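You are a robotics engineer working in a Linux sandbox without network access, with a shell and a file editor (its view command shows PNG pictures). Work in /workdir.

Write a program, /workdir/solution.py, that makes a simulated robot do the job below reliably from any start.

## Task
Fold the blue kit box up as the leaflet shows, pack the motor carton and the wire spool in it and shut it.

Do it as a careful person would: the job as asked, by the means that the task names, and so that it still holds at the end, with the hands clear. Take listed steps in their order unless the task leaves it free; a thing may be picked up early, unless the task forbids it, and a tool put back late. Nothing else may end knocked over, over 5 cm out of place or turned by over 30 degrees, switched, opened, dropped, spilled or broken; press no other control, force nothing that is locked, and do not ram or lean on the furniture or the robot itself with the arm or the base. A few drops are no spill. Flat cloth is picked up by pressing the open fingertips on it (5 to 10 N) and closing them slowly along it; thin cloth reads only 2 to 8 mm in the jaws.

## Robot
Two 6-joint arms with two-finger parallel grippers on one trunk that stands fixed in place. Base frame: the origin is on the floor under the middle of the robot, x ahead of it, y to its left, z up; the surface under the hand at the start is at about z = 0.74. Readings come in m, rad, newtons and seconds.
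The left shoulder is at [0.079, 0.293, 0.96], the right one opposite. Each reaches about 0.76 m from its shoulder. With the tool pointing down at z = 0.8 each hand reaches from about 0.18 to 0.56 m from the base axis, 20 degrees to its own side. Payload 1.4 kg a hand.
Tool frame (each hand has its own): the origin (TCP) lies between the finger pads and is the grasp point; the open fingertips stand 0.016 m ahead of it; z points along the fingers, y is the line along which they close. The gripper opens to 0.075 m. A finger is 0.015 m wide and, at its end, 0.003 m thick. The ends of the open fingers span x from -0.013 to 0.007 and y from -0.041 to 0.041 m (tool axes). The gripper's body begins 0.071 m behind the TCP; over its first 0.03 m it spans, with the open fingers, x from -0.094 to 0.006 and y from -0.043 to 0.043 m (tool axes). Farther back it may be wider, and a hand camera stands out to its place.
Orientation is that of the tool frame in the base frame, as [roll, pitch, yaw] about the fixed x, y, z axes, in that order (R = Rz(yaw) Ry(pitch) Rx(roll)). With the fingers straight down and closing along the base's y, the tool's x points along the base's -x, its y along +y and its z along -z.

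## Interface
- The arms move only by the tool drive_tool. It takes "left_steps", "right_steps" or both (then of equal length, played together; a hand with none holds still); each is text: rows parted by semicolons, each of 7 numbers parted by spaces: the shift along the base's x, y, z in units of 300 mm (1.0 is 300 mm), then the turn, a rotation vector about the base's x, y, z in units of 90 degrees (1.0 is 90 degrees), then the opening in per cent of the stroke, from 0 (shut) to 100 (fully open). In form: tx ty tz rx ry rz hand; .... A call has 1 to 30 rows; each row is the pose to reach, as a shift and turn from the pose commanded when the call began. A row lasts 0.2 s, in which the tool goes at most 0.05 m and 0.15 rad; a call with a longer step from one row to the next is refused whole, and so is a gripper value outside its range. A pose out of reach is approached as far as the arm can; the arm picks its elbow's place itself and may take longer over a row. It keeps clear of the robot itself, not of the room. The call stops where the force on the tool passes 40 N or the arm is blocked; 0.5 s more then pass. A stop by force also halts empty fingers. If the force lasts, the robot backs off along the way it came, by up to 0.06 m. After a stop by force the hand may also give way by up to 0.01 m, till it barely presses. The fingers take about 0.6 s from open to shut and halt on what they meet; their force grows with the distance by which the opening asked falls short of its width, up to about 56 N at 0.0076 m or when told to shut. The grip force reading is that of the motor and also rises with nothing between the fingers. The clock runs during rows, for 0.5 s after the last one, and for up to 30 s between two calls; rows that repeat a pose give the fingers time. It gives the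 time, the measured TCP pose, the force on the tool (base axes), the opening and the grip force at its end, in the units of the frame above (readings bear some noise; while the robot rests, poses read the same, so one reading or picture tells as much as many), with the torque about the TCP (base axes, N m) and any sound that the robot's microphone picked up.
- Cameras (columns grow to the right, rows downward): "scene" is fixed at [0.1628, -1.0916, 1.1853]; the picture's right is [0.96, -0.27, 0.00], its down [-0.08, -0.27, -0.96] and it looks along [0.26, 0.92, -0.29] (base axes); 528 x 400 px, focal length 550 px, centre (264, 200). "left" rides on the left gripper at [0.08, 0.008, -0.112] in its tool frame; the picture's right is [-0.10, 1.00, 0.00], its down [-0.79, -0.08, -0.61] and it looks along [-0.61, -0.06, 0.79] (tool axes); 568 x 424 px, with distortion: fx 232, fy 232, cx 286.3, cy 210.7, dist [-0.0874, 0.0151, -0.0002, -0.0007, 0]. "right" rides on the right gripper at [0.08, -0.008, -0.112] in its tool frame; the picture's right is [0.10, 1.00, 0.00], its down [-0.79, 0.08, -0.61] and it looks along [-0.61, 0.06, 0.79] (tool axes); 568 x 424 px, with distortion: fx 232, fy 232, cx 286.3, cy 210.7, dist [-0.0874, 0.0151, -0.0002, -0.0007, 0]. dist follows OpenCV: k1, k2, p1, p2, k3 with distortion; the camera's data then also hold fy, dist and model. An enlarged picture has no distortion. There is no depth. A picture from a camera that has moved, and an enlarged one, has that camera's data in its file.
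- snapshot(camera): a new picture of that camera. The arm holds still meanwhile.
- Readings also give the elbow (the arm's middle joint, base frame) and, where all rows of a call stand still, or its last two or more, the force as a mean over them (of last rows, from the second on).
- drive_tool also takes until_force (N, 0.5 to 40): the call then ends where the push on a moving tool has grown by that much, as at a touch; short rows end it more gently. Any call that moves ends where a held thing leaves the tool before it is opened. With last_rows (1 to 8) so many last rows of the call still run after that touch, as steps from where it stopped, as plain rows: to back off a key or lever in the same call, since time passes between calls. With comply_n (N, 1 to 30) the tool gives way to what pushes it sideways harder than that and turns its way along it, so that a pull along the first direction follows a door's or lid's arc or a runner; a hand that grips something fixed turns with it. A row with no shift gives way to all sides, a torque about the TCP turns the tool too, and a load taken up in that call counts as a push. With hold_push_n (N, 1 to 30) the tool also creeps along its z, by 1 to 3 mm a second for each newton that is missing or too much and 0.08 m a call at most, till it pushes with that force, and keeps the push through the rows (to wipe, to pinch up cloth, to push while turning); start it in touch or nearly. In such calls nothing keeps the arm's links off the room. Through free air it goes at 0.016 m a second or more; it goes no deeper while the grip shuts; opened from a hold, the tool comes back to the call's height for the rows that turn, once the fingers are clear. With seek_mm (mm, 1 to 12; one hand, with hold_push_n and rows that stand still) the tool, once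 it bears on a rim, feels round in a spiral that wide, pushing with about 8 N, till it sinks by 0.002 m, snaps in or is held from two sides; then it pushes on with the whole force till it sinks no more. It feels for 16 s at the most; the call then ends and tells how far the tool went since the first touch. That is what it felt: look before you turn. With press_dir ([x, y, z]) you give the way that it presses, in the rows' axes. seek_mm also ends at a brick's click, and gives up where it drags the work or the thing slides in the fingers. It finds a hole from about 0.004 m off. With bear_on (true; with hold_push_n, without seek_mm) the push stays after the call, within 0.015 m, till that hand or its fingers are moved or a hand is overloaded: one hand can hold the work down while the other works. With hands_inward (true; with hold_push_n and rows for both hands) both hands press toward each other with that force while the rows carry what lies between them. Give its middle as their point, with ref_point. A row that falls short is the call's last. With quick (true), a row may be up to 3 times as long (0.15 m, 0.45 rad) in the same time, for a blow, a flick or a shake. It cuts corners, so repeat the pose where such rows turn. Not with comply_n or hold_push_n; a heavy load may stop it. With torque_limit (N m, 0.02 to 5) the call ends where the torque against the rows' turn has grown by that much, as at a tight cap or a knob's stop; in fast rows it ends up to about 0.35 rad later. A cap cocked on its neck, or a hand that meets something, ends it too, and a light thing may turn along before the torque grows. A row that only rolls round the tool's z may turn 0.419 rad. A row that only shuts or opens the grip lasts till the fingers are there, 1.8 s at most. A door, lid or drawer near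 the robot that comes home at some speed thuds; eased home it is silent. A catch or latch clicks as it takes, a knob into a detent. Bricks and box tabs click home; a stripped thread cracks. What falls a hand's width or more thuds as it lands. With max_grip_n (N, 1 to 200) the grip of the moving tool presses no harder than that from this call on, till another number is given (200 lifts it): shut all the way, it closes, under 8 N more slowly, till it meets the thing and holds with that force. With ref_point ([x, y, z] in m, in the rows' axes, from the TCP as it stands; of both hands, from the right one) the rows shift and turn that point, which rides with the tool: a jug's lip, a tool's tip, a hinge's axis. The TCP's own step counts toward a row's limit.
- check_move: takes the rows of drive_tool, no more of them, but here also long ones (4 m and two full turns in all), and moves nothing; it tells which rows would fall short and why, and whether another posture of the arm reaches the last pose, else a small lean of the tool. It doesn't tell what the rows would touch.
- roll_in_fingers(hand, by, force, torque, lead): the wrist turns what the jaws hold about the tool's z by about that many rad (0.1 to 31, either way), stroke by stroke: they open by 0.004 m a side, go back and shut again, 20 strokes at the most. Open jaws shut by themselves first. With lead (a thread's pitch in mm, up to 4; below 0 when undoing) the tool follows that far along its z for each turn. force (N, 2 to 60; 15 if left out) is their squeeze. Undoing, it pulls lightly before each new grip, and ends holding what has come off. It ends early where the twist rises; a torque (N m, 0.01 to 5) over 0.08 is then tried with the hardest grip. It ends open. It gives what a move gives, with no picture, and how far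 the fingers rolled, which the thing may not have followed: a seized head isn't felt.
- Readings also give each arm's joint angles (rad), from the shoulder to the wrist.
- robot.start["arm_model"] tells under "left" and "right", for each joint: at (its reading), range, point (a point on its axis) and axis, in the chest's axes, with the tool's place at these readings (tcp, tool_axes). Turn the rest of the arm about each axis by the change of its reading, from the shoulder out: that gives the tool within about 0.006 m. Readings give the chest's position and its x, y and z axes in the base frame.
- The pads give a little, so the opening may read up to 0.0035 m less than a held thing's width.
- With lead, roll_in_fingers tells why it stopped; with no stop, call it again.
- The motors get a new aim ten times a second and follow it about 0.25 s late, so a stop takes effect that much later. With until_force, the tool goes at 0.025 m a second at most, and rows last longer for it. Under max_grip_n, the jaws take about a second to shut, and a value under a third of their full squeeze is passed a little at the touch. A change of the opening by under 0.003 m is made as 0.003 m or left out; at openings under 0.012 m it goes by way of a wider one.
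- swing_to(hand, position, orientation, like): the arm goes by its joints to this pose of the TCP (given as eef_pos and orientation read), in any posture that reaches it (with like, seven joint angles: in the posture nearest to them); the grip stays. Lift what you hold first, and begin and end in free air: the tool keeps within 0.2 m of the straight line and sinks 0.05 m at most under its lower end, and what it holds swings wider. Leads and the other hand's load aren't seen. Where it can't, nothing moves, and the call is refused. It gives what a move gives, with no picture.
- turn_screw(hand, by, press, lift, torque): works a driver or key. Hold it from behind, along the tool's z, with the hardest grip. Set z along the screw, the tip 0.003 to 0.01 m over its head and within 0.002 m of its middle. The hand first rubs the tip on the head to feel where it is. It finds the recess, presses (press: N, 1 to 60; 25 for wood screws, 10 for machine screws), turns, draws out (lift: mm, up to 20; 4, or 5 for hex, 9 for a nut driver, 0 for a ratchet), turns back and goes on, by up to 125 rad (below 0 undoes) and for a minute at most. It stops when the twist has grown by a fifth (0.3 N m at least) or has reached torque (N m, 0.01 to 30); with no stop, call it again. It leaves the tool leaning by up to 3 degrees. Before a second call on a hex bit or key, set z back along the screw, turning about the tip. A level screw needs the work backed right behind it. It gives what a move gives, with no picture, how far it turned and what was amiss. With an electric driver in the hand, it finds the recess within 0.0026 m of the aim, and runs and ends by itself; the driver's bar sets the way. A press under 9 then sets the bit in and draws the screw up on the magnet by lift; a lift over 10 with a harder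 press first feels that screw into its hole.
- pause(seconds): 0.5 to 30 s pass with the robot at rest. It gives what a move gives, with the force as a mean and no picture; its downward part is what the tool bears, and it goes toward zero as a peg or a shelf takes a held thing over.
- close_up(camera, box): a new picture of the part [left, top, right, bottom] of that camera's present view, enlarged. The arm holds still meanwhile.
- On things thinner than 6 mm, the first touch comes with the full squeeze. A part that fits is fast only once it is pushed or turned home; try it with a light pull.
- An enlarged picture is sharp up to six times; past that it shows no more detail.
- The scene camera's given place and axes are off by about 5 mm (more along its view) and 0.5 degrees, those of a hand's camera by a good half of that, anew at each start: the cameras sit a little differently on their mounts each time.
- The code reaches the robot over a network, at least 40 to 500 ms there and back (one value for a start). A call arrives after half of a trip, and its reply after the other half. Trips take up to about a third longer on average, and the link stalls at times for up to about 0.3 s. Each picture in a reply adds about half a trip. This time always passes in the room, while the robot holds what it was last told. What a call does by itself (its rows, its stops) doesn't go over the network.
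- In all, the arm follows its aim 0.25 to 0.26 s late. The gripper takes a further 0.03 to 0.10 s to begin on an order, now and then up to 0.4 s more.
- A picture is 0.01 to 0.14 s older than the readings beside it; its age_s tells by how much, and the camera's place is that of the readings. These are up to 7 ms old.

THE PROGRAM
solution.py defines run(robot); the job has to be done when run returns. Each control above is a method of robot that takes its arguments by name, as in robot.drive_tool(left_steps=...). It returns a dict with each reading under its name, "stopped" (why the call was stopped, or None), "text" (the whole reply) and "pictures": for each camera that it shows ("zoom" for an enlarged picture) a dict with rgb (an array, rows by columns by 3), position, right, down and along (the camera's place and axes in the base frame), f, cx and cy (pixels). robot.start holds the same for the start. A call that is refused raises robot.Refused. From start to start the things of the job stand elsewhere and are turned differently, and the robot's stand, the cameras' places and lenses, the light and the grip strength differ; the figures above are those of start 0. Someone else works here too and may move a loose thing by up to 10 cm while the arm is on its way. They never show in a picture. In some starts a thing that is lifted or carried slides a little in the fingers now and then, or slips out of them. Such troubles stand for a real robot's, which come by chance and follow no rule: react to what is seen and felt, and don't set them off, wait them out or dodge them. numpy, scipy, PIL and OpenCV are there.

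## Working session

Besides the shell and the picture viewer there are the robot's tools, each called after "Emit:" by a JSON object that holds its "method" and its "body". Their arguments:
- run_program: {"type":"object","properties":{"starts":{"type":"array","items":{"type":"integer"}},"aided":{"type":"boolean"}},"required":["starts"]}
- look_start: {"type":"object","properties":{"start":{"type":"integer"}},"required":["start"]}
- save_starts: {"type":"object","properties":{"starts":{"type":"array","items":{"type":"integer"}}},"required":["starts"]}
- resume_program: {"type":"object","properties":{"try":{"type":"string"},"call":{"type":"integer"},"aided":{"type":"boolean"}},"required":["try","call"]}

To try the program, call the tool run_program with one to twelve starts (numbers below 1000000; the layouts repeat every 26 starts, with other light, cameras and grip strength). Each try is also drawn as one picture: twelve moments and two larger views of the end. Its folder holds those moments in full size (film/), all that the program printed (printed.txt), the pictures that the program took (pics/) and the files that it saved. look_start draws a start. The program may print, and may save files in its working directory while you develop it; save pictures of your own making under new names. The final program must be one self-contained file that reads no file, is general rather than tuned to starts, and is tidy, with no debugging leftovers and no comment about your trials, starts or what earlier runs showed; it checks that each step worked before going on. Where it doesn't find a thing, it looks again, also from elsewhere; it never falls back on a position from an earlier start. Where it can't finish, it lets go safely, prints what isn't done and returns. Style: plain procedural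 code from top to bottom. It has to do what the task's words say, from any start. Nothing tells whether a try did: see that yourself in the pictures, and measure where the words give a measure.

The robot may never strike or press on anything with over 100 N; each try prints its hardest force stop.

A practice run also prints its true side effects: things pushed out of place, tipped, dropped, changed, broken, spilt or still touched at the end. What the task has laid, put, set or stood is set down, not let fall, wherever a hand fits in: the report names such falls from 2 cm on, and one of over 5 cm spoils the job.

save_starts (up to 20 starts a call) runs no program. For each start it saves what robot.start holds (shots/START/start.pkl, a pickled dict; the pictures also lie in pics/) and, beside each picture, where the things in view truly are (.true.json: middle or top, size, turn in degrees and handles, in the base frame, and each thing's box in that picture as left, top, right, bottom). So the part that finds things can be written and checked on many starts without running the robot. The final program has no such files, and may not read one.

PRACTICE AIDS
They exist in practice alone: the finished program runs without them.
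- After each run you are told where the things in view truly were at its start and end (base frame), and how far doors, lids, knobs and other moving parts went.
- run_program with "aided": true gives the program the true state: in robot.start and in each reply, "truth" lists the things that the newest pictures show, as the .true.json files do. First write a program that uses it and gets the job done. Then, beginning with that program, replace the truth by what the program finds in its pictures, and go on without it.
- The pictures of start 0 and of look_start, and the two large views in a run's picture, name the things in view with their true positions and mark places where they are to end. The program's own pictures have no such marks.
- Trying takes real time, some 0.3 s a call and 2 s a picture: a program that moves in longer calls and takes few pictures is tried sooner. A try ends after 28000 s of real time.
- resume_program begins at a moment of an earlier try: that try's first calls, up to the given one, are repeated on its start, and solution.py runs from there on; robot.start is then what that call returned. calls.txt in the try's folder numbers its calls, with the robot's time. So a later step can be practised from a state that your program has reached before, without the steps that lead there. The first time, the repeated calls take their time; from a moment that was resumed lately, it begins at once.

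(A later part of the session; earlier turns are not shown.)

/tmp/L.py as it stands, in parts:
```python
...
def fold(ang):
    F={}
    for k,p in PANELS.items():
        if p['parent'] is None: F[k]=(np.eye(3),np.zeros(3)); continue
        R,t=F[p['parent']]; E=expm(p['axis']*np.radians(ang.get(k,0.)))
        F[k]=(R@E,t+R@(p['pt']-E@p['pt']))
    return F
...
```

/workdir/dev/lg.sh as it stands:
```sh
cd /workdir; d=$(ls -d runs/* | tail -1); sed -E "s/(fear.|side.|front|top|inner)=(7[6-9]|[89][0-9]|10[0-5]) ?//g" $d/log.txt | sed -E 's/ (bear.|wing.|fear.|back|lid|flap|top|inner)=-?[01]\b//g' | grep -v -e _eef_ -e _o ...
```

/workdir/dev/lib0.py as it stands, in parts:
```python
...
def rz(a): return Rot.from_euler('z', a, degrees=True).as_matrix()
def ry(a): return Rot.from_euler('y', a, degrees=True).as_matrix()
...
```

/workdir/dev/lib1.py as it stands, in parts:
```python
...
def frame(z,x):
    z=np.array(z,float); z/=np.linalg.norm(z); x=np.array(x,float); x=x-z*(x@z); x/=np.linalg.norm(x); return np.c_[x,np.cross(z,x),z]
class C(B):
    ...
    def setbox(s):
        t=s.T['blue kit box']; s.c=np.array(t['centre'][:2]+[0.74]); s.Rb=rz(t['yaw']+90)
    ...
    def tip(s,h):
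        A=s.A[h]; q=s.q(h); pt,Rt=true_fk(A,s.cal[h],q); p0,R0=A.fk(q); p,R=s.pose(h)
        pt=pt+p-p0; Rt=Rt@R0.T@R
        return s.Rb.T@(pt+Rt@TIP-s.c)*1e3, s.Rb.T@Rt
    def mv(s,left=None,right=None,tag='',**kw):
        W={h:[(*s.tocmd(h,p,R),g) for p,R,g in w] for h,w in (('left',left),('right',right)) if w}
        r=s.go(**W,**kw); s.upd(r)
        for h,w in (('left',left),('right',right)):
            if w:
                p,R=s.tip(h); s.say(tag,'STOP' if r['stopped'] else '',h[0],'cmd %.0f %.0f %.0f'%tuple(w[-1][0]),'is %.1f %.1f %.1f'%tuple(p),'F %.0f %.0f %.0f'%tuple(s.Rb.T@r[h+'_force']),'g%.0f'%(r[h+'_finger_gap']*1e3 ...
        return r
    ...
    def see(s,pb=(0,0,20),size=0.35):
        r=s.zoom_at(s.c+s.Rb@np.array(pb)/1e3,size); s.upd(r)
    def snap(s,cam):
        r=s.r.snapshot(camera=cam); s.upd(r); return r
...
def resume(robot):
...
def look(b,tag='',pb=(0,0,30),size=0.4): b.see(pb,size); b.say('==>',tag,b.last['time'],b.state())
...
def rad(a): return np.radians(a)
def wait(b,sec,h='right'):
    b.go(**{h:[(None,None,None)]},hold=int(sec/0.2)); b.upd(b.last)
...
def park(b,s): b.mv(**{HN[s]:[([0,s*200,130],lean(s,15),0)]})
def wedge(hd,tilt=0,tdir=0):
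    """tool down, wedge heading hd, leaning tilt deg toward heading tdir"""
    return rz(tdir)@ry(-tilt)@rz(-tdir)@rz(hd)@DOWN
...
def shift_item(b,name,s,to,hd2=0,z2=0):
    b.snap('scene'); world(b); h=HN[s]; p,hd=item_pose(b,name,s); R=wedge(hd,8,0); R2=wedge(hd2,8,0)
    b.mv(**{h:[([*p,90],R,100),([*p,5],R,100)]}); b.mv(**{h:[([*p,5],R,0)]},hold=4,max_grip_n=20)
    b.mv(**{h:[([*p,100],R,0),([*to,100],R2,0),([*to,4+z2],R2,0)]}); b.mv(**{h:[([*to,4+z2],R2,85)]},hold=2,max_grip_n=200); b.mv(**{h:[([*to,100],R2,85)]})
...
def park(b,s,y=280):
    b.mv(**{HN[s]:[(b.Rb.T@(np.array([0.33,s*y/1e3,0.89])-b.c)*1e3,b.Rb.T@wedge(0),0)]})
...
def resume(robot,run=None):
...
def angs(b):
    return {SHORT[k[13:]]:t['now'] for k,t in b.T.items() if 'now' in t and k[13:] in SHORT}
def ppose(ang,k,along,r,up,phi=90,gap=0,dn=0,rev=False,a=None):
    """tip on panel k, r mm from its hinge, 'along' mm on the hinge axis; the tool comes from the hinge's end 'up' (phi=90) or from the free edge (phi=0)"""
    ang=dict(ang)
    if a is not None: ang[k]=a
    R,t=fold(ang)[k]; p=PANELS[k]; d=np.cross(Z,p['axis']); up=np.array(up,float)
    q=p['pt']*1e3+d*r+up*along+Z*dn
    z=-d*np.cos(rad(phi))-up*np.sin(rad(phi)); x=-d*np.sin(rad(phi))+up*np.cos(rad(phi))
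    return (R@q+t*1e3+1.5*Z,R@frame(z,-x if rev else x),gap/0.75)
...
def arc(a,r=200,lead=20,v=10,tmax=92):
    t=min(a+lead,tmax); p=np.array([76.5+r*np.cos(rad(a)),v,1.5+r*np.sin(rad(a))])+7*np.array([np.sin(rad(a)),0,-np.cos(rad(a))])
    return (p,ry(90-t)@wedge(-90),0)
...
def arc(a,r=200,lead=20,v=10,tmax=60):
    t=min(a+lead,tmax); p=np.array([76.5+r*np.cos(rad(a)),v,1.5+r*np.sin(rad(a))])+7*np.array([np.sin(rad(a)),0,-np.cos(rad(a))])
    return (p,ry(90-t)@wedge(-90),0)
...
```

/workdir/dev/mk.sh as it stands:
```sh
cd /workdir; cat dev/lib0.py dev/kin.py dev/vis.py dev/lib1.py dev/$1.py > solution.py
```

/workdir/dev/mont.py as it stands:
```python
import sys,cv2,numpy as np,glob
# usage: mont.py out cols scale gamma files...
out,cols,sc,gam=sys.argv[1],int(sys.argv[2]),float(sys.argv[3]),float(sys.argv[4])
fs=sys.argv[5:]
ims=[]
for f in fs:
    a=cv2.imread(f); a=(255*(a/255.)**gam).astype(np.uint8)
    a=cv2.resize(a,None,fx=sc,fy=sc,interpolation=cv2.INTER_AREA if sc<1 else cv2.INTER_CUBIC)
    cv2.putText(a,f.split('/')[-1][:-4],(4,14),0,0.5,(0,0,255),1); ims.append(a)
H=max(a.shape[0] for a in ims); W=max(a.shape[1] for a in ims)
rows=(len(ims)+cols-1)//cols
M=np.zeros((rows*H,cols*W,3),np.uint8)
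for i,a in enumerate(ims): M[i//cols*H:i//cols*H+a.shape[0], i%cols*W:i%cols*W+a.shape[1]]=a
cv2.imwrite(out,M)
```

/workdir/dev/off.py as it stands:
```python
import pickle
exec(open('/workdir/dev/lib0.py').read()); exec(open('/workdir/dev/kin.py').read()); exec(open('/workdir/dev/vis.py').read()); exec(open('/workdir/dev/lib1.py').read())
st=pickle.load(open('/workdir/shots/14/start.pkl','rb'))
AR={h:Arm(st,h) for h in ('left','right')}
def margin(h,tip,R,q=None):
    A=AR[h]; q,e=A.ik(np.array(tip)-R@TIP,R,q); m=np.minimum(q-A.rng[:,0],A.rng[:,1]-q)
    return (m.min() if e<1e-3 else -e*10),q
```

```bash
cd /workdir; sh dev/lg.sh
```

```text
  l cmd 267 10 63 is 262.4 14.5 58.7 F 1 -3 -2 g0 box(0,0,y108,t0) bearL=94 lid=2 bearR=89 back=27 
  l cmd 223 10 138 is 218.2 15.2 130.5 F -0 -1 -1 g0 box(0,0,y108,t0) bearL=94 lid=5 bearR=89 back=43 
==>  475.6 box(0,0,y108,t0) bearL=94 lid=5 bearR=89 back=43
  l cmd 150 10 182 is 144.0 14.9 175.1 F 4 4 -2 g0 box(0,0,y108,t0) bearL=94 lid=9 bearR=89 back=63 
==>  477.4 box(0,0,y108,t0) bearL=94 lid=8 bearR=89 back=63
  l cmd 98 10 170 is 93.0 13.8 166.7 F 2 2 0 g0 box(0,0,y108,t0) bearL=94 lid=12 bearR=89 back=76 
==>  478.9 box(0,0,y108,t0) bearL=94 lid=12 bearR=89 back=76
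  l cmd 79 10 142 is 74.4 12.3 139.7 F 5 3 -0 g0 box(0,0,y108,t0) bearL=94 lid=11 bearR=89 back=85 
==>  480.4 box(0,0,y108,t0) bearL=94 lid=10 bearR=89 back=85
  l cmd 67 10 121 is 63.3 11.6 120.0 F 1 -1 1 g0 box(0,0,y108,t0) bearL=94 lid=11 bearR=90 back=91 
==>  481.7 box(0,0,y108,t0) bearL=94 lid=11 bearR=90 back=91
  l cmd 53 10 109 is 56.6 15.1 101.8 F 3 1 1 g0 box(0,0,y108,t0) bearL=94 lid=20 bearR=91 back=91 
==>  483.0 box(0,0,y108,t0) bearL=94 lid=20 bearR=91 back=91
  l cmd 213 10 223 is 206.6 13.5 215.7 F -2 -3 1 g0 box(0,0,y108,t0) bearL=94 lid=7 bearR=89 back=43 
==> back 489.8 box(0,0,y108,t0) bearL=94 lid=7 bearR=89 back=43
  l cmd 173 106 118 is 168.3 106.5 114.3 F -0 0 1 g40 box(0,0,y108,t0) bearL=94 lid=7 bearR=89 back=43 
  l cmd 173 106 118 is 167.2 106.6 114.1 F 0 -1 0 g2 box(0,0,y108,t0) bearL=94 lid=7 bearR=89 back=44 wingL=15 
  l cmd 168 62 122 is 163.5 62.0 117.3 F 2 1 2 g2 box(0,0,y109,t0) flap=-18 bearL=94 lid=6 bearR=89 back=43 wingL=143 
==> wing over 510.8 box(0,0,y109,t0) flap=-18 bearL=94 lid=6 bearR=89 back=43 wingL=143
  l cmd 159 85 130 is 153.7 85.3 124.4 F 2 1 2 g2 box(0,0,y108,t0) flap=-7 bearL=94 lid=8 bearR=89 back=42 wingL=86 
  l cmd 159 85 130 is 153.5 85.5 123.6 F -0 -1 1 g24 box(0,0,y108,t0) flap=-7 bearL=94 lid=7 bearR=89 back=42 wingL=83 
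  l cmd 218 85 200 is 211.3 88.6 192.7 F 0 3 -1 g24 box(0,0,y108,t0) flap=-7 bearL=94 lid=7 bearR=89 back=42 wingL=83 
==> wing 518.5 box(0,0,y108,t0) flap=-7 bearL=94 lid=7 bearR=89 back=42 wingL=83
  l cmd 180 -107 111 is 173.9 -106.5 110.8 F -0 -1 1 g39 box(0,0,y108,t0) flap=-7 bearL=94 lid=7 bearR=89 back=42 wingL=83 
  l cmd 180 -107 111 is 176.1 -104.6 108.2 F 2 1 -0 g2 box(-0,-1,y108,t0) flap=-7 bearL=94 lid=4 bearR=89 back=44 wingL=83 
  l cmd 171 -62 119 is 168.2 -63.2 114.8 F -1 -2 1 g2 box(-0,-1,y108,t0) flap=-18 bearL=94 lid=9 bearR=89 back=38 wingL=83 wingR=143 
==> wing over 537.0 box(-0,-1,y108,t0) flap=-18 bearL=94 lid=9 bearR=89 back=38 wingL=83 wingR=144
  l cmd 163 -85 127 is 159.2 -84.7 123.7 F 1 0 0 g2 box(-0,-1,y108,t0) flap=-7 bearL=94 lid=6 bearR=89 back=42 wingL=83 wingR=86 
  l cmd 163 -85 127 is 157.9 -83.7 122.8 F 1 1 -0 g24 box(-0,-1,y108,t0) flap=-7 bearL=94 lid=6 bearR=89 back=42 wingL=83 wingR=83 
  l cmd 223 -85 196 is 216.2 -83.5 188.0 F -1 -0 -1 g24 box(-0,-1,y108,t0) flap=-7 bearL=94 lid=6 bearR=89 back=42 wingL=83 wingR=83 
==> wing 544.5 box(-0,-1,y108,t0) flap=-7 bearL=94 lid=6 bearR=89 back=42 wingL=83 wingR=83
278 544.8 s close_up
```

```bash
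cd /workdir; cat >> dev/lib1.py <<'EOF'
def flap_pose(back,lid,flap,r=16,gap=0,v=25,phi=0,dz=0,du=0):
    p,R,g=ppose(dict(back=back,lid=lid,flap=flap),'flap',v,r,V,phi=phi,gap=gap); return (p+dz*Z+du*U,R,g)
def straddle(back,lid,flap,r=26,extra=0,v=25):
    R,t=fold(dict(back=back,lid=lid))['lid']; c=R@np.array([263,v,0])+t*1e3+1.5*Z; h=rad(180-flap)/2; a=rad(back+lid)+np.pi-h
    z=np.array([np.cos(a),0,np.sin(a)])
    return (c+z*r*np.cos(h),frame(z,V),(2*r*np.sin(h)+4+extra)/0.75)
def flap(b):
    A=angs(b); k,l=A['back'],A['lid']
    b.mv(left=[flap_pose(k,l,0,r=90,gap=40),flap_pose(k,l,0,gap=40)]); b.mv(left=[flap_pose(k,l,0)],hold=3)
    for kk,f in ((k-8,40),(20,90),(18,130)): b.mv(left=[flap_pose(kk,0,f)],astep=0.13)
    wait(b,3,'left'); look(b,'flap over',(150,0,100),0.4)
    b.mv(left=[flap_pose(30,0,100),flap_pose(k-5,0,75)]); b.mv(left=[flap_pose(k-5,0,75,gap=24)],hold=2); b.mv(left=[flap_pose(k-5,0,75,gap=24,r=80)]); look(b,'flap',(150,0,100),0.4)
    A=angs(b); k,l,f=A['back'],A['lid'],A['flap']
    p,R,g=straddle(k,l,f,extra=20); b.mv(left=[(p-60*R[:,2],R,g),(p,R,g)])
    for a in (90,120,150,178): b.mv(left=[straddle(k,l,a)])
    p,R,g=straddle(k,l,178); b.mv(left=[(p,R,0)],hold=18,max_grip_n=15); look(b,'squeezed',(150,0,100),0.4)
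    b.mv(left=[straddle(k,l,a,extra=10) for a in (150,120,95)],max_grip_n=200); p,R,g=straddle(k,l,95,extra=10); b.mv(left=[(p-60*R[:,2],R,g)]); look(b,'flap',(150,0,100),0.4)
EOF
cat > dev/e43.py <<'EOF'
def run(robot):
    b=resume(robot,52); flap(b)
EOF
sh dev/mk.sh e43
```

```text
(no output)
```

Emit:
{"method": "resume_program", "body": {"try": "052_start14", "call": 278, "aided": true}}

```text
start 14: the program ran to its end; ended at 585 s after 22 calls; force stops 0; side effects: kit box front is still touched; kit box inner is still touched; kit box flap is still touched; picture: runs/053_start14/film.png
truly, at the start (base frame, m): blue kit box middle [0.386, -0.01, 0.741], turned -99.0 degrees; motor carton middle [0.458, 0.267, 0.754], turned 42.0 degrees; blue kit box inside top [0.388, -0.01, 0.743], turned -99.0 degrees; wire spool middle [0.478, -0.206, 0.753], turned -111.0 degrees; blue kit box left front ear middle [0.304, 0.112, 0.741], turned to -0.0 degrees (shut 90.0, open 0.0); blue kit box left side middle [0.403, 0.097, 0.741], turned to 0.0 degrees (shut 90.0, open 0.0); blue kit box left back ear middle [0.499, 0.081, 0.741], turned to 0.0 degrees (shut 90.0, open 0.0); blue kit box front wall middle [0.289, 0.005, 0.741], turned to -0.0 degrees (shut 90.0, open 0.0); blue kit box wall top middle [0.264, 0.009, 0.741], turned to -0.0 degrees (shut 90.0, open 0.0); blue kit box inner wall middle [0.24, 0.013, 0.741], turned to -0.0 degrees (shut 90.0, open 0.0); blue kit box back wall middle [0.483, -0.026, 0.741], turned to -0.0 degrees (shut 90.0, open 0.0); blue kit box left lid wing middle [0.593, 0.056, 0.741], turned to 0.0 degrees (shut 90.0, open 0.0); blue kit box right front ear middle [0.27, -0.101, 0.741], turned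 to -0.0 degrees (shut 90.0, open 0.0); blue kit box right side middle [0.369, -0.117, 0.741], turned to 0.0 degrees (shut 90.0, open 0.0); blue kit box lid middle [0.575, -0.04, 0.741], turned to 0.0 degrees (shut 90.0, open 0.0); blue kit box right back ear middle [0.465, -0.132, 0.741], turned to 0.0 degrees (shut 90.0, open 0.0)
truly, at the end (base frame, m): blue kit box middle [0.43, -0.056, 0.741], turned 18.0 degrees; motor carton middle [0.49, 0.382, 0.754], turned 0.0 degrees; blue kit box inside top [0.43, -0.054, 0.743], turned 18.0 degrees; wire spool middle [0.488, -0.361, 0.753], turned -110.0 degrees; blue kit box inner wall middle [0.451, -0.122, 0.765], turned to 103.8 degrees (shut 90.0, open 0.0); blue kit box front wall middle [0.453, -0.128, 0.763], turned to 90.5 degrees (shut 90.0, open 0.0); blue kit box wall top middle [0.452, -0.125, 0.785], turned to 76.7 degrees (shut 90.0, open 0.0); blue kit box left front ear middle [0.395, -0.143, 0.763], turned to 89.9 degrees (shut 90.0, open 0.0); blue kit box lid flap middle [0.347, 0.205, 0.755], turned to 49.6 degrees (shut 90.0, open 0.0); blue kit box lid middle [0.372, 0.127, 0.741], turned to -0.0 degrees (shut 90.0, open 0.0); blue kit box left lid wing middle [0.291, 0.104, 0.758], turned to 82.7 degrees (shut 90.0, open 0.0); blue kit box left side middle [0.347, -0.082, 0.763], turned to 89.2 degrees (shut 90.0, open 0.0); blue kit box right side middle [0.513, -0.029, 0.763], turned to 88.5 degrees (shut 90.0, open 0.0); blue kit box right lid wing middle [0.452, 0.155, 0.758], turned to 82.7 degrees (shut 90.0, open 0.0); blue kit box left back ear middle [0.349, -0.006, 0.763], turned to 93.5 degrees (shut 90.0, open 0.0); blue kit box right back ear middle [0.468, 0.034, 0.764], turned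 to 88.7 degrees (shut 90.0, open 0.0)
truly, parts that move: blue kit box left front ear turns from 90 (shut) to 0 (open) degrees: -0 at the start, -0 to 89.9 on the way, 89.9 at the end; blue kit box left side turns from 90 (shut) to 0 (open) degrees: 0 at the start, 0 to 89.4 on the way, 89.2 at the end; blue kit box left back ear turns from 90 (shut) to 0 (open) degrees: 0 at the start, 0 to 93.5 on the way, 93.5 at the end; blue kit box front wall turns from 90 (shut) to 0 (open) degrees: -0 at the start, -0 to 90.5 on the way, 90.5 at the end; blue kit box wall top turns from 90 (shut) to 0 (open) degrees: -0 at the start, -0 to 76.8 on the way, 76.7 at the end; blue kit box inner wall turns from 90 (shut) to 0 (open) degrees: -0 at the start, -0 to 103.9 on the way, 103.8 at the end; blue kit box back wall turns from 90 (shut) to 0 (open) degrees: -0 at the start, -0 to 90.7 on the way, -0 at the end; blue kit box left lid wing turns from 90 (shut) to 0 (open) degrees: 0 at the start, 0 to 143.1 on the way, 82.7 at the end
```

```bash
cd /workdir; sh dev/lg.sh | sed -E 's/bear.=[0-9]+ ?//g'
```

```text
  l cmd 215 25 149 is 207.7 26.6 142.5 F 0 3 -0 g39 box(0,0,y108,t0) flap=-7 wingR=83 lid=6 back=42 wingL=83 
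  l cmd 215 25 149 is 207.4 28.7 142.6 F -0 -1 2 g2 box(0,0,y108,t0) flap=-2 wingR=83 lid=6 back=42 wingL=83 
  l cmd 236 25 121 is 228.5 28.1 117.7 F 4 1 3 g2 box(0,0,y108,t0) flap=34 wingR=83 lid=9 back=42 wingL=83 
  l cmd 246 25 80 is 246.9 28.9 78.6 F 3 0 2 g2 box(0,0,y108,t0) flap=86 wingR=83 lid=7 back=42 wingL=83 
REACH left [240.3033  25.      67.6104] 0.251 [0.62 1.57 0.03 1.54 2.08 1.2 ]
==> flap over 560.3 box(0,0,y108,t0) flap=111 wingR=83 lid=7 back=15 wingL=83
REACH left [227.7291  25.     107.0067] 0.044 [0.58 0.94 1.15 1.54 1.96 1.03]
  l cmd 220 25 128 is 210.5 26.0 125.6 F -1 -0 -0 g24 box(0,0,y108,t0) flap=69 wingR=83 lid=7 back=15 wingL=83 
REACH left [195.8022  25.     187.7053] 0.049 [0.56 0.71 1.08 1.54 1.79 0.92]
==> flap 565.4 box(0,0,y108,t0) flap=64 wingR=83 lid=7 back=15 wingL=83
REACH left [288.1908  25.      40.9781] 0.356 [-0.37  2.06  0.03 -1.47  0.36  2.06]
REACH left [239.3135  25.      75.7777] 0.583 [-0.26  2.06  0.03  1.54  0.03  2.06]
REACH left [233.5676  25.      74.811 ] 0.326 [-0.17  2.06  1.68 -1.54  0.11  2.06]
REACH left [228.2289  25.      70.7144] 0.343 [-0.18  1.88  0.57  1.54  0.03 -2.06]
  l cmd 226 25 64 is 225.5 27.1 63.6 F -1 0 -2 g18 box(0,0,y108,t0) flap=60 wingR=83 lid=3 back=2 wingL=83 
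  l cmd 226 25 58 is 226.7 25.7 56.5 F -0 -1 -2 g4 box(0,0,y108,t0) flap=60 wingR=83 lid=3 back=5 wingL=83 
  l cmd 226 25 58 is 227.2 27.1 55.7 F 1 -1 -1 g0 box(0,0,y108,t0) flap=60 wingR=83 lid=3 back=5 wingL=83 
==> squeezed 580.5 box(0,0,y108,t0) flap=60 wingR=83 lid=3 back=5 wingL=83
REACH left [228.2289  25.      70.7144] 0.343 [-0.18  1.88  0.57  1.54  0.03 -2.06]
REACH left [232.5398  25.      74.3317] 0.404 [-0.16  1.85  0.52  1.54  0.03 -2.06]
REACH left [288.9213  25.      53.8105] 0.328 [-0.41  2.06  0.03 -1.54  0.15  2.06]
==> flap 584.5 box(-2,-0,y108,t0) flap=50 wingR=83 wingL=83
300 584.7 s close_up
```

```bash
cd /workdir; cat > /tmp/o1.py <<'EOF'
exec(open('/workdir/dev/off.py').read())
def W(c,hd,w): return np.r_[c,0.74]+rz(hd)@w[0]/1e3, rz(hd)@w[1]
for c,hd in (((0.43,-0.055),108),((0.43,-0.055),100),((0.41,-0.09),100),((0.39,-0.05),90)):
  for back in (0,20,45):
      for phi in (0,20,40):
        ms=[margin('left',*W(c,hd,flap_pose(back,0,a-back,phi=phi)))[0] for a in (45,70,90,110,120,130,140,150,160,170)]
        print(c,hd,back,phi,np.round(ms,2))
EOF
python /tmp/o1.py
```

```text
(0.43, -0.055) 108 0 0 [ 0.6   0.73  0.95  0.65  0.46  0.24  0.   -1.13 -2.19 -2.55]
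(0.43, -0.055) 108 0 20 [ 0.21  0.38  0.64  0.96  0.74  0.51  0.26 -0.02 -1.2  -2.17]
(0.43, -0.055) 108 0 40 [-0.75  0.12  0.39  0.72  0.7   0.63  0.53  0.26 -0.08 -1.17]
(0.43, -0.055) 108 20 0 [ 0.63  0.82  0.74  0.42  0.24  0.04 -0.63 -1.92 -2.56 -3.04]
(0.43, -0.055) 108 20 20 [ 0.25  0.5   0.77  0.7   0.5   0.29  0.06 -0.59 -2.31 -2.68]
(0.43, -0.055) 108 20 40 [-0.28  0.23  0.52  0.77  0.7   0.55  0.32  0.08 -0.54 -1.78]
(0.43, -0.055) 108 45 0 [ 0.75  0.76  0.45  0.1  -0.36 -1.69 -2.22 -2.68 -2.49 -3.43]
(0.43, -0.055) 108 45 20 [ 0.41  0.76  0.73  0.35  0.14 -0.24 -1.32 -2.48 -2.85 -3.26]
(0.43, -0.055) 108 45 40 [ 0.16  0.52  0.84  0.6   0.4   0.18 -0.14 -0.97 -2.26 -2.85]
(0.43, -0.055) 100 0 0 [ 0.75  0.95  0.93  0.65  0.47  0.27  0.03 -1.1  -1.8  -2.55]
(0.43, -0.055) 100 0 20 [ 0.47  0.55  0.73  0.99  0.87  0.65  0.41  0.13 -0.61 -1.89]
(0.43, -0.055) 100 0 40 [ 0.16  0.23  0.41  0.67  0.7   0.59  0.5   0.42  0.24 -0.42]
(0.43, -0.055) 100 20 0 [ 0.75  0.9   0.7   0.43  0.26  0.07 -0.52 -1.98 -2.31 -2.83]
(0.43, -0.055) 100 20 20 [ 0.49  0.65  0.85  0.8   0.63  0.43  0.21 -0.13 -1.25 -2.37]
(0.43, -0.055) 100 20 40 [ 0.14  0.31  0.52  0.77  0.7   0.59  0.5   0.37  0.07 -0.81]
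(0.43, -0.055) 100 45 0 [ 0.77  0.66  0.41  0.1  -0.32 -1.59 -1.92 -2.46 -2.82 -3.02]
(0.43, -0.055) 100 45 20 [ 0.6   0.87  0.77  0.45  0.26  0.06 -0.59 -1.72 -2.41 -3.02]
(0.43, -0.055) 100 45 40 [ 0.27  0.55  0.81  0.8   0.65  0.45  0.23 -0.06 -0.98 -2.31]
(0.41, -0.09) 100 0 0 [ 0.76  0.87  0.94  0.62  0.42  0.21 -0.14 -1.51 -1.98 -2.48]
(0.41, -0.09) 100 0 20 [ 0.36  0.5   0.72  0.98  0.77  0.54  0.28  0.   -1.49 -2.08]
(0.41, -0.09) 100 0 40 [-0.05  0.2   0.44  0.74  0.69  0.61  0.54  0.35  0.03 -1.06]
(0.41, -0.09) 100 20 0 [ 0.77  0.96  0.71  0.4   0.21  0.01 -0.87 -1.99 -2.48 -2.93]
(0.41, -0.09) 100 20 20 [ 0.38  0.6   0.85  0.72  0.53  0.32  0.09 -0.56 -2.08 -2.58]
(0.41, -0.09) 100 20 40 [ 0.06  0.3   0.56  0.79  0.69  0.61  0.43  0.16 -0.34 -1.6 ]
(0.41, -0.09) 100 45 0 [ 0.8   0.72  0.42  0.06 -0.53 -1.64 -2.15 -2.54 -2.94 -3.3 ]
(0.41, -0.09) 100 45 20 [ 0.52  0.85  0.74  0.38  0.17 -0.18 -1.34 -2.11 -2.67 -3.07]
(0.41, -0.09) 100 45 40 [ 0.24  0.57  0.86  0.7   0.5   0.28  0.04 -0.67 -2.17 -2.63]
(0.39, -0.05) 90 0 0 [ 0.76  1.    0.92  0.73  0.59  0.43  0.22 -0.08 -1.44 -2.06]
(0.39, -0.05) 90 0 20 [ 0.67  0.64  0.72  0.89  0.92  0.78  0.66  0.44  0.12 -0.85]
(0.39, -0.05) 90 0 40 [0.29 0.27 0.36 0.52 0.63 0.61 0.48 0.36 0.26 0.18]
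(0.39, -0.05) 90 20 0 [ 0.76  0.79  0.69  0.51  0.38  0.23  0.04 -0.63 -1.74 -2.56]
(0.39, -0.05) 90 20 20 [ 0.68  0.72  0.83  0.94  0.81  0.66  0.47  0.24 -0.11 -1.31]
(0.39, -0.05) 90 20 40 [0.27 0.34 0.46 0.62 0.72 0.61 0.48 0.37 0.27 0.13]
(0.39, -0.05) 90 45 0 [ 0.68  0.58  0.42  0.19  0.05 -0.43 -1.72 -2.03 -2.68 -3.13]
(0.39, -0.05) 90 45 20 [ 0.73  0.89  0.82  0.59  0.45  0.28  0.09 -0.42 -1.71 -2.57]
(0.39, -0.05) 90 45 40 [ 0.34  0.53  0.7   0.86  0.72  0.59  0.49  0.37  0.09 -0.78]
```

```bash
cd /workdir; cat >> dev/lib1.py <<'EOF'
def pack(b,name,s,u,v,hd):
    b.snap('scene'); b.setbox(); to=(b.c+b.Rb@[u/1e3,v/1e3,0])[:2]*1e3; hd=hd+np.degrees(np.arctan2(b.Rb[1,0],b.Rb[0,0]))
    shift_item(b,name,s,to,hd,3); b.setbox(); park(b,s)
EOF
cat > dev/e44.py <<'EOF'
def run(robot):
    b=resume(robot,53); b.see((150,0,30),0.5); b.setbox()
    F=lambda f,**k: flap_pose(0,0,f,phi=35,**k)
    b.mv(left=[([250,25,110],F(55)[1],50)]); b.mv(left=[F(55,r=80,gap=40),F(55,gap=40)]); b.mv(left=[F(55)],hold=3)
    b.mv(left=[F(a,dz=-5) for a in range(63,140,8)],astep=0.135); look(b,'flap over',(150,0,30),0.4)
    b.mv(left=[F(a) for a in (125,110,95,80)]); b.mv(left=[F(80,gap=24)],hold=2); b.mv(left=[F(80,gap=24,r=80)]); look(b,'flap',(150,0,30),0.4)
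    R=ry(15)@wedge(-90)
    P=lambda a,r=27,n=5: (np.array([263+r*np.cos(rad(a))+n*np.sin(rad(a)),10,1.5+r*np.sin(rad(a))-n*np.cos(rad(a))]),R,0)
    b.mv(left=[([295,10,70],R,0),([295,10,26],R,0)])
    for a in (90,115,140,160,185,205): b.mv(left=[P(a)],step=0.012)
    wait(b,3,'left'); look(b,'flap pressed',(150,0,30),0.4)
    b.mv(left=[P(a) for a in (160,140,115,90,70)]+[([290,10,80],R,0)]); look(b,'flap',(150,0,30),0.4)
    park(b,1); p,R=b.tip('right'); b.mv(right=[(p,R,0)]); b.mv(right=[(p,R,40)],hold=2); b.mv(right=[(p+90*Z,R,40)]); park(b,-1)
    pack(b,'motor carton',1,15,35,-90); pack(b,'wire spool',-1,0,-35,-90); look(b)
EOF
sh dev/mk.sh e44
```

```text
(no output)
```

Emit:
{"method": "resume_program", "body": {"try": "053_start14", "call": 300, "aided": true}}

```text
start 14: the program ran to its end; ended at 657 s after 44 calls; force stops 0; side effects: none; picture: runs/054_start14/film.png
truly, at the start (base frame, m): blue kit box middle [0.386, -0.01, 0.741], turned -99.0 degrees; motor carton middle [0.458, 0.267, 0.754], turned 42.0 degrees; blue kit box inside top [0.388, -0.01, 0.743], turned -99.0 degrees; wire spool middle [0.478, -0.206, 0.753], turned -111.0 degrees; blue kit box left front ear middle [0.304, 0.112, 0.741], turned to -0.0 degrees (shut 90.0, open 0.0); blue kit box left side middle [0.403, 0.097, 0.741], turned to 0.0 degrees (shut 90.0, open 0.0); blue kit box left back ear middle [0.499, 0.081, 0.741], turned to 0.0 degrees (shut 90.0, open 0.0); blue kit box front wall middle [0.289, 0.005, 0.741], turned to -0.0 degrees (shut 90.0, open 0.0); blue kit box wall top middle [0.264, 0.009, 0.741], turned to -0.0 degrees (shut 90.0, open 0.0); blue kit box inner wall middle [0.24, 0.013, 0.741], turned to -0.0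 degrees (shut 90.0, open 0.0); blue kit box back wall middle [0.483, -0.026, 0.741], turned to -0.0 degrees (shut 90.0, open 0.0); blue kit box left lid wing middle [0.593, 0.056, 0.741], turned to 0.0 degrees (shut 90.0, open 0.0); blue kit box right front ear middle [0.27, -0.101, 0.741], turned to -0.0 degrees (shut 90.0, open 0.0); blue kit box right side middle [0.369, -0.117, 0.741], turned to 0.0 degrees (shut 90.0, open 0.0); blue kit box lid middle [0.575, -0.04, 0.741], turned to 0.0 degrees (shut 90.0, open 0.0); blue kit box right back ear middle [0.465, -0.132, 0.741], turned to 0.0 degrees (shut 90.0, open 0.0)
truly, at the end (base frame, m): blue kit box middle [0.43, -0.056, 0.741], turned 18.0 degrees; motor carton middle [0.395, -0.049, 0.757], turned 18.0 degrees; blue kit box inside top [0.429, -0.054, 0.743], turned 18.0 degrees; wire spool middle [0.462, -0.047, 0.756], turned -91.0 degrees; blue kit box lid flap middle [0.347, 0.197, 0.783], turned to 63.9 degrees (shut 90.0, open 0.0); blue kit box lid middle [0.371, 0.125, 0.756], turned to 3.7 degrees (shut 90.0, open 0.0); blue kit box right lid wing middle [0.45, 0.152, 0.773], turned to 82.7 degrees (shut 90.0, open 0.0); blue kit box left lid wing middle [0.291, 0.099, 0.773], turned to 82.7 degrees (shut 90.0, open 0.0); blue kit box wall top middle [0.453, -0.125, 0.785], turned to 75.3 degrees (shut 90.0, open 0.0); blue kit box front wall middle [0.454, -0.128, 0.763], turned to 89.5 degrees (shut 90.0, open 0.0); blue kit box inner wall middle [0.452, -0.122, 0.765], turned to 103.4 degrees (shut 90.0, open 0.0); blue kit box left side middle [0.347, -0.083, 0.763], turned to 89.1 degrees (shut 90.0, open 0.0); blue kit box back wall middle [0.399, 0.038, 0.743], turned to 5.0 degrees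 (shut 90.0, open 0.0); blue kit box left back ear middle [0.348, -0.007, 0.763], turned to 93.4 degrees (shut 90.0, open 0.0); blue kit box right back ear middle [0.466, 0.034, 0.764], turned to 88.6 degrees (shut 90.0, open 0.0); blue kit box right side middle [0.513, -0.028, 0.763], turned to 88.5 degrees (shut 90.0, open 0.0)
truly, parts that move: blue kit box left front ear turns from 90 (shut) to 0 (open) degrees: -0 at the start, -0 to 89.9 on the way, 89.6 at the end; blue kit box left side turns from 90 (shut) to 0 (open) degrees: 0 at the start, 0 to 89.2 on the way, 89.1 at the end; blue kit box left back ear turns from 90 (shut) to 0 (open) degrees: 0 at the start, 0 to 93.5 on the way, 93.4 at the end; blue kit box front wall turns from 90 (shut) to 0 (open) degrees: -0 at the start, -0 to 90.5 on the way, 89.5 at the end; blue kit box wall top turns from 90 (shut) to 0 (open) degrees: -0 at the start, -0 to 76.7 on the way, 75.3 at the end; blue kit box inner wall turns from 90 (shut) to 0 (open) degrees: -0 at the start, -0 to 103.9 on the way, 103.4 at the end; blue kit box back wall turns from 90 (shut) to 0 (open) degrees: -0 at the start, -0 to 42.2 on the way, 5 at the end; blue kit box left lid wing turns from 90 (shut) to 0 (open) degrees: 0 at the start, 0 to 82.8 on the way, 82.7 at the end
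```

```bash
cd /workdir; sh dev/lg.sh | sed -E 's/(bear|wing).=[89][0-9] ?//g'
```

```text
  l cmd 250 25 110 is 248.5 24.3 107.0 F 1 -0 -3 g39 box(0,0,y108,t0) flap=51 lid=3 
  l cmd 272 25 15 is 275.2 22.1 91.2 F -2 -0 2 g39 box(0,0,y108,t0) flap=51 lid=3 ["left hand out of reach, approached as far as the arm can: row 2 (row 2
  l cmd 272 25 15 is 275.2 21.7 90.2 F 0 0 1 g27 box(0,0,y108,t0) flap=51 lid=3 ["left hand out of reach, approached as far as the arm can: row 1 (row 1: 
  l cmd 252 25 8 is 275.1 23.2 89.5 F -1 -1 1 g0 box(0,0,y108,t0) flap=51 lid=3 ["left hand out of reach, approached as far as the arm can: row 1 (row 1: 
==> flap over 592.0 box(0,0,y108,t0) flap=51 lid=3 
  l cmd 266 25 17 is 275.1 23.2 89.4 F 0 -1 1 g0 box(0,0,y108,t0) flap=51 lid=3 ["left hand out of reach, approached as far as the arm can: row 1 (row 1: 
  l cmd 266 25 17 is 275.0 23.3 89.5 F -0 -1 0 g6 box(0,0,y108,t0) flap=51 lid=3 ["left hand out of reach, approached as far as the arm can: row 1 (row 1:
  l cmd 277 25 80 is 280.1 25.2 79.9 F 1 1 -1 g24 box(0,0,y108,t0) flap=51 lid=3 
==> flap 596.4 box(0,0,y108,t0) flap=51 lid=3 
  l cmd 295 10 26 is 297.8 8.8 27.5 F -0 0 2 g0 box(0,0,y108,t0) flap=51 lid=3 
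  l cmd 268 10 28 is 273.5 11.6 27.2 F 2 -0 2 g0 box(1,-0,y108,t0) flap=67 lid=3 
  l cmd 256 10 28 is 265.7 11.9 24.8 F 3 3 0 g0 box(0,0,y108,t0) flap=82 lid=3 
  l cmd 246 10 23 is 264.7 12.6 16.9 F 6 2 2 g0 box(0,0,y108,t0) flap=89 
  l cmd 239 10 15 is 263.8 14.7 10.1 F 5 -1 2 g0 box(0,0,y108,t0) flap=92 
  l cmd 236 10 4 is 263.2 16.7 0.9 F 7 0 5 g0 box(-1,0,y108,t0) flap=93 
  l cmd 236 10 -5 is 263.2 16.6 0.6 F 8 3 11 g0 box(-1,0,y108,t0) flap=93 
==> flap pressed 609.3 box(-1,0,y108,t0) flap=93 
  l cmd 290 10 80 is 292.9 11.9 76.3 F -1 0 -2 g0 box(-1,0,y108,t0) flap=64 lid=4 
==> flap 611.9 box(-1,0,y108,t0) flap=64 lid=4 
  l cmd 350 -9 150 is 349.9 -3.8 145.4 F -0 0 -2 g0 box(-1,0,y108,t0) flap=64 lid=4 back=5 
  r cmd -72 8 12 is -73.1 8.3 13.1 F -0 -4 1 g8 box(-1,0,y108,t0) flap=64 lid=4 back=5 
  r cmd -72 8 12 is -73.2 9.5 11.0 F -0 0 1 g30 box(-1,0,y108,t0) top=75 flap=64 lid=4 back=5 
  r cmd -72 8 102 is -73.5 10.7 95.2 F 0 -2 -1 g30 box(-1,0,y108,t0) top=75 flap=64 lid=4 back=5 
  r cmd -182 164 150 is -185.6 162.7 144.1 F -0 0 -1 g0 box(-1,0,y108,t0) top=75 flap=64 lid=4 back=5 
  l cmd 490 382 5 is 488.7 385.7 8.8 F -1 -1 0 g75 box(430,-57,y108,t0) top=75 flap=64 lid=4 back=5 
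  l cmd 490 382 5 is 487.2 384.3 5.4 F -1 -1 -1 g44 box(430,-57,y108,t0) top=75 flap=64 lid=4 back=5 
  l cmd 392 -54 7 is 391.2 -52.2 10.2 F 2 -1 3 g44 box(430,-57,y108,t0) top=75 flap=64 lid=4 back=5 
  l cmd 392 -54 7 is 391.2 -51.7 8.6 F 0 0 0 g64 box(430,-57,y108,t0) top=75 flap=64 lid=4 back=5 
  l cmd 392 -54 100 is 391.3 -51.0 95.3 F 5 -4 -0 g64 box(430,-57,y108,t0) top=75 flap=64 lid=4 back=5 
  l cmd 351 -9 150 is 354.5 -9.4 148.1 F -1 -1 -1 g0 box(0,0,y108,t0) top=75 flap=64 lid=4 back=5 
  r cmd 488 -361 5 is 490.9 -365.1 4.5 F 0 0 2 g75 box(430,-57,y108,t0) top=75 flap=64 lid=4 back=5 
  r cmd 488 -361 5 is 489.2 -364.3 1.7 F 0 -0 0 g46 box(430,-57,y108,t0) top=75 flap=64 lid=4 back=5 
  r cmd 463 -46 7 is 463.4 -48.2 4.8 F -0 -1 2 g46 box(430,-57,y108,t0) top=75 flap=64 lid=4 back=5 
  r cmd 463 -46 7 is 464.2 -47.7 6.1 F 1 2 1 g63 box(430,-56,y108,t0) top=75 flap=64 lid=4 back=5 
  r cmd 463 -46 100 is 462.2 -50.7 91.3 F -6 -3 -2 g63 box(430,-56,y108,t0) top=75 flap=64 lid=4 back=5 
  r cmd -182 164 150 is -186.6 161.9 144.9 F -2 -5 0 g0 box(0,0,y108,t0) top=75 flap=64 lid=4 back=5 
==>  656.7 box(0,0,y108,t0) top=75 flap=64 lid=4 back=5
344 656.9 s close_up
```

```bash
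cd /workdir; grep -m2 "out of reach" runs/054_start14/log.txt | cut -c150-600; ls runs/054_start14/pics | tr '\n' ' '; ls runs/054_start14/film
```

```text
=83 bearL=94 bearR=89 ["left hand out of reach, approached as far as the arm can: row 2 (row 2: the arm would meet the robot's body; short by 0.013 m and 0.0 rad)"]
3 bearL=94 bearR=89 ["left hand out of reach, approached as far as the arm can: row 1 (row 1: the arm would meet the robot's body; short by 0.024 m and 0.017 rad)"]
360_zoom.json 360_zoom.png 361_scene.json 361_scene.png 362_zoom.json 362_zoom.png 367_zoom.json 367_zoom.png 371_zoom.json 371_zoom.png 380_zoom.json 380_zoom.png 382_zoom.json 382_zoom.png 389_scene.json 389_scene.png 390_scene.json 390_scene.png 397_scene.json 397_scene.png 398_scene.json 398_scene.png 405_zoom.json 405_zoom.png 00_545s.png
01_573s.png
02_573s.png
03_585s.png
04_616s.png
05_620s.png
06_620s.png
07_621s.png
08_639s.png
09_640s.png
10_640s.png
11_657s.png
```

```bash
cd /workdir; cat >> dev/lib1.py <<'EOF'
def onlid(a,r=80,t=None,v=10,n=6,du=0,dz=0):
    """fingertip on the outside of the lid, back wall upright, lid turned by a"""
    p=np.array([76.5-r*np.sin(rad(a))+n*np.cos(rad(a))+du,v,45+r*np.cos(rad(a))+n*np.sin(rad(a))+dz])
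    return (p,ry(90-(t or min(50+a*0.6,75)))@wedge(-90),0)
EOF
cat > dev/e45.py <<'EOF'
def run(robot):
    b=resume(robot,54); b.see((150,0,30),0.5); b.setbox()
    F=lambda k,f,**kw: flap_pose(k,0,f,phi=15,**kw)
    b.mv(left=[F(5,75,r=80,gap=40),F(5,75,gap=40)]); b.mv(left=[F(5,75)],hold=3)
    b.mv(left=[F(0,a,dz=-5) for a in range(83,140,8)],astep=0.135,hold=15); look(b,'flap over',(150,0,30),0.4)
    b.mv(left=[F(0,110),F(5,85),F(20,80),F(42,78)],hold=5); b.mv(left=[F(22,80)]); b.mv(left=[F(22,80,gap=24)],hold=2); b.mv(left=[F(20,80,gap=24,r=80)]); look(b,'flap',(150,0,30),0.4)
    R=ry(-25)@wedge(-90); b.mv(right=[([-100,10,80],R,0),([-90,10,12],R,0),([-85,10,6],R,0)])
    p,R,g=arc(8,170); b.mv(left=[(p+[90,0,120],R,0)]); p,R,g=arc(9,172,lead=28); b.mv(left=[(p+[70,0,10],R,0),(p+[45,0,0],R,0),(p,R,0)])
    for a,r in ((30,172),(50,172),(70,170),(85,150),(92,130)):
        b.mv(left=[arc(a,r)]); look(b,'',(50,0,80),0.4)
    for a in (10,25,40,55,65):
        b.mv(left=[onlid(a,du=-a/5)]); look(b,'',(0,0,60),0.3)
EOF
sh dev/mk.sh e45
```

```text
(no output)
```

Emit:
{"method": "resume_program", "body": {"try": "054_start14", "call": 344, "aided": true}}

```text
start 14: the program ran to its end; ended at 702 s after 34 calls; force stops 0; side effects: kit box front is still touched; kit box lid is still touched; picture: runs/055_start14/film.png
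truly, at the start (base frame, m): blue kit box middle [0.386, -0.01, 0.741], turned -99.0 degrees; motor carton middle [0.458, 0.267, 0.754], turned 42.0 degrees; blue kit box inside top [0.388, -0.01, 0.743], turned -99.0 degrees; wire spool middle [0.478, -0.206, 0.753], turned -111.0 degrees; blue kit box left front ear middle [0.304, 0.112, 0.741], turned to -0.0 degrees (shut 90.0, open 0.0); blue kit box left side middle [0.403, 0.097, 0.741], turned to 0.0 degrees (shut 90.0, open 0.0); blue kit box left back ear middle [0.499, 0.081, 0.741], turned to 0.0 degrees (shut 90.0, open 0.0); blue kit box front wall middle [0.289, 0.005, 0.741], turned to -0.0 degrees (shut 90.0, open 0.0); blue kit box wall top middle [0.264, 0.009, 0.741], turned to -0.0 degrees (shut 90.0, open 0.0); blue kit box inner wall middle [0.24, 0.013, 0.741], turned to -0.0 degrees (shut 90.0, open 0.0); blue kit box back wall middle [0.483, -0.026, 0.741], turned to -0.0 degrees (shut 90.0, open 0.0); blue kit box left lid wing middle [0.593, 0.056, 0.741], turned to 0.0 degrees (shut 90.0, open 0.0); blue kit box right front ear middle [0.27, -0.101, 0.741], turned to -0.0 degrees (shut 90.0, open 0.0); blue kit box right side middle [0.369, -0.117, 0.741], turned to 0.0 degrees (shut 90.0, open 0.0); blue kit box lid middle [0.575, -0.04, 0.741], turned to 0.0 degrees (shut 90.0, open 0.0); blue kit box right back ear middle [0.465, -0.132, 0.741], turned to 0.0 degrees (shut 90.0, open 0.0)
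truly, at the end (base frame, m): blue kit box middle [0.437, -0.065, 0.741], turned 18.0 degrees; motor carton middle [0.402, -0.058, 0.757], turned 18.0 degrees; blue kit box inside top [0.436, -0.063, 0.743], turned 18.0 degrees; wire spool middle [0.468, -0.056, 0.756], turned -88.0 degrees; blue kit box front wall middle [0.461, -0.137, 0.763], turned to 89.5 degrees (shut 90.0, open 0.0); blue kit box inner wall middle [0.459, -0.131, 0.765], turned to 103.4 degrees (shut 90.0, open 0.0); blue kit box lid middle [0.432, -0.05, 0.822], turned to 57.9 degrees (shut 90.0, open 0.0); blue kit box wall top middle [0.46, -0.134, 0.785], turned to 75.3 degrees (shut 90.0, open 0.0); blue kit box left front ear middle [0.403, -0.153, 0.763], turned to 89.6 degrees (shut 90.0, open 0.0); blue kit box lid flap middle [0.455, -0.12, 0.847], turned to 76.6 degrees (shut 90.0, open 0.0); blue kit box left lid wing middle [0.357, -0.087, 0.809], turned to 86.5 degrees (shut 90.0, open 0.0); blue kit box back wall middle [0.413, 0.008, 0.763], turned to 90.7 degrees (shut 90.0, open 0.0); blue kit box right lid wing middle [0.515, -0.034, 0.809], turned to 85.9 degrees (shut 90.0, open 0.0); blue kit box left back ear middle [0.355, -0.016, 0.763], turned to 93.4 degrees (shut 90.0, open 0.0); blue kit box left side middle [0.355, -0.092, 0.763], turned to 89.0 degrees (shut 90.0, open 0.0); blue kit box right back ear middle [0.474, 0.024, 0.764], turned to 90.8 degrees (shut 90.0, open 0.0)
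truly, parts that move: blue kit box left front ear turns from 90 (shut) to 0 (open) degrees: -0 at the start, -0 to 89.9 on the way, 89.6 at the end; blue kit box left side turns from 90 (shut) to 0 (open) degrees: 0 at the start, 0 to 89.2 on the way, 89 at the end; blue kit box left back ear turns from 90 (shut) to 0 (open) degrees: 0 at the start, 0 to 93.5 on the way, 93.4 at the end; blue kit box front wall turns from 90 (shut) to 0 (open) degrees: -0 at the start, -0 to 90.5 on the way, 89.5 at the end; blue kit box wall top turns from 90 (shut) to 0 (open) degrees: -0 at the start, -0 to 76.7 on the way, 75.3 at the end; blue kit box inner wall turns from 90 (shut) to 0 (open) degrees: -0 at the start, -0 to 103.9 on the way, 103.4 at the end; blue kit box back wall turns from 90 (shut) to 0 (open) degrees: -0 at the start, -0 to 90.7 on the way, 90.7 at the end; blue kit box left lid wing turns from 90 (shut) to 0 (open) degrees: 0 at the start, 0 to 86.5 on the way, 86.5 at the end
```

```bash
cd /workdir; sh dev/lg.sh | sed -E 's/(bear).=[89][0-9] ?//g'; d=$(ls -d runs/* | tail -1); python dev/mont.py /tmp/m.png 3 0.8 0.7 $(ls $d/pics/*zoom.png | tail -6)
```

```text
  l cmd 265 25 34 is 265.6 27.8 33.2 F 0 -0 1 g40 box(0,0,y108,t0) flap=64 lid=4 wingR=83 wingL=83 top=75 back=5 
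  l cmd 265 25 34 is 265.4 27.3 32.8 F 1 -1 2 g2 box(3,0,y108,t0) flap=71 lid=4 wingR=83 wingL=83 top=75 back=5 
  l cmd 251 25 7 is 255.9 24.6 10.0 F 3 1 2 g2 box(-2,-6,y109,t0) flap=138 wingR=83 wingL=83 top=75 
==> flap over 668.8 box(-2,-6,y109,t0) flap=138 wingR=83 wingL=83 top=75 
  l cmd 207 25 140 is 211.3 24.5 136.9 F 1 0 -1 g2 box(1,-4,y109,t0) flap=74 lid=8 wingR=83 wingL=83 top=75 back=36 
  l cmd 246 25 87 is 246.1 27.2 82.7 F -2 -0 0 g2 box(0,-2,y109,t0) flap=77 lid=6 wingR=83 wingL=83 top=75 back=19 
  l cmd 246 25 87 is 248.2 26.9 83.0 F -0 -1 -0 g24 box(0,-2,y109,t0) flap=77 lid=6 wingR=83 wingL=83 top=75 back=14 
  l cmd 238 25 144 is 242.7 27.3 139.6 F 2 0 -2 g24 box(0,-2,y109,t0) flap=77 lid=6 wingR=83 wingL=83 top=75 back=14 
==> flap 677.6 box(0,-2,y109,t0) flap=77 lid=6 wingR=83 wingL=83 top=75 back=14 
  r cmd -85 10 6 is -88.1 7.9 7.0 F -0 -1 0 g0 box(0,-2,y109,t0) flap=77 lid=6 wingR=83 wingL=83 top=75 back=14 
  l cmd 336 10 138 is 337.5 12.6 135.8 F -2 0 0 g0 box(0,-2,y109,t0) flap=77 lid=6 wingR=83 wingL=83 top=75 back=14 
  l cmd 247 10 21 is 250.4 13.0 21.6 F -1 2 2 g0 box(0,-2,y109,t0) flap=77 lid=6 wingR=83 wingL=83 top=75 back=14 
  l cmd 229 10 81 is 233.3 13.5 78.8 F 1 -0 -1 g0 box(0,-2,y109,t0) flap=77 lid=6 wingR=83 wingL=83 top=75 back=25 
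==>  687.9 box(0,-2,y109,t0) flap=77 lid=6 wingR=83 wingL=83 top=75 back=25 
  l cmd 192 10 129 is 199.6 11.7 122.4 F 2 2 -1 g0 box(-5,-3,y108,t0) flap=77 lid=9 wingR=83 wingL=83 top=75 back=39 
==>  689.8 box(-5,-3,y108,t0) flap=77 lid=9 wingR=83 wingL=83 top=75 back=39 
  l cmd 141 10 159 is 146.9 10.0 157.0 F 2 3 -2 g0 box(-10,-4,y108,t0) flap=77 lid=11 wingR=83 wingL=83 top=75 back=55 
==>  691.3 box(-10,-4,y108,t0) flap=77 lid=11 wingR=83 wingL=83 top=75 back=55 
  l cmd 97 10 150 is 104.5 12.8 149.4 F 2 1 1 g0 box(-10,-4,y108,t0) flap=77 lid=14 wingR=83 wingL=83 top=75 back=67 
==>  692.8 box(-10,-4,y108,t0) flap=77 lid=14 wingR=83 wingL=83 top=75 back=67 
  l cmd 79 10 132 is 86.7 11.8 131.6 F 4 4 -0 g0 box(-10,-4,y108,t0) flap=77 lid=14 wingR=83 wingL=83 top=75 back=72 
==>  694.2 box(-10,-4,y108,t0) flap=77 lid=14 wingR=83 wingL=83 top=75 back=72 
  l cmd 67 10 125 is 73.0 10.0 125.7 F 1 0 0 g0 box(-10,-4,y108,t0) flap=77 lid=14 wingR=83 wingL=83 top=75 back=79 
==>  695.6 box(-10,-4,y108,t0) flap=77 lid=14 wingR=83 wingL=83 top=75 back=79 
  l cmd 43 10 120 is 49.5 9.9 120.3 F 1 -1 0 g0 box(-10,-4,y108,t0) flap=77 lid=14 wingR=83 wingL=83 top=75 back=90 
==>  697.1 box(-10,-4,y108,t0) flap=77 lid=14 wingR=83 wingL=83 top=75 back=90 
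  l cmd 22 10 110 is 31.5 9.6 111.7 F 4 3 0 g0 box(-10,-4,y108,t0) flap=77 lid=28 wingR=83 wingL=83 top=75 back=91 
==>  698.7 box(-10,-4,y108,t0) flap=77 lid=28 wingR=83 wingL=83 top=75 back=91 
  l cmd 3 10 96 is 11.4 9.7 96.8 F 6 4 0 g0 box(-11,-4,y108,t0) flap=77 lid=47 wingR=83 wingL=84 top=75 back=91 
==>  700.0 box(-11,-4,y108,t0) flap=77 lid=47 wingR=83 wingL=84 top=75 back=91 
  l cmd -6 10 84 is 2.3 9.9 85.0 F 7 4 1 g0 box(-11,-4,y108,t0) flap=77 lid=58 wingR=86 wingL=86 top=75 back=91 
==>  701.3 box(-11,-4,y108,t0) flap=77 lid=58 wingR=86 wingL=86 top=75 back=91 
378 701.6 s close_up
```

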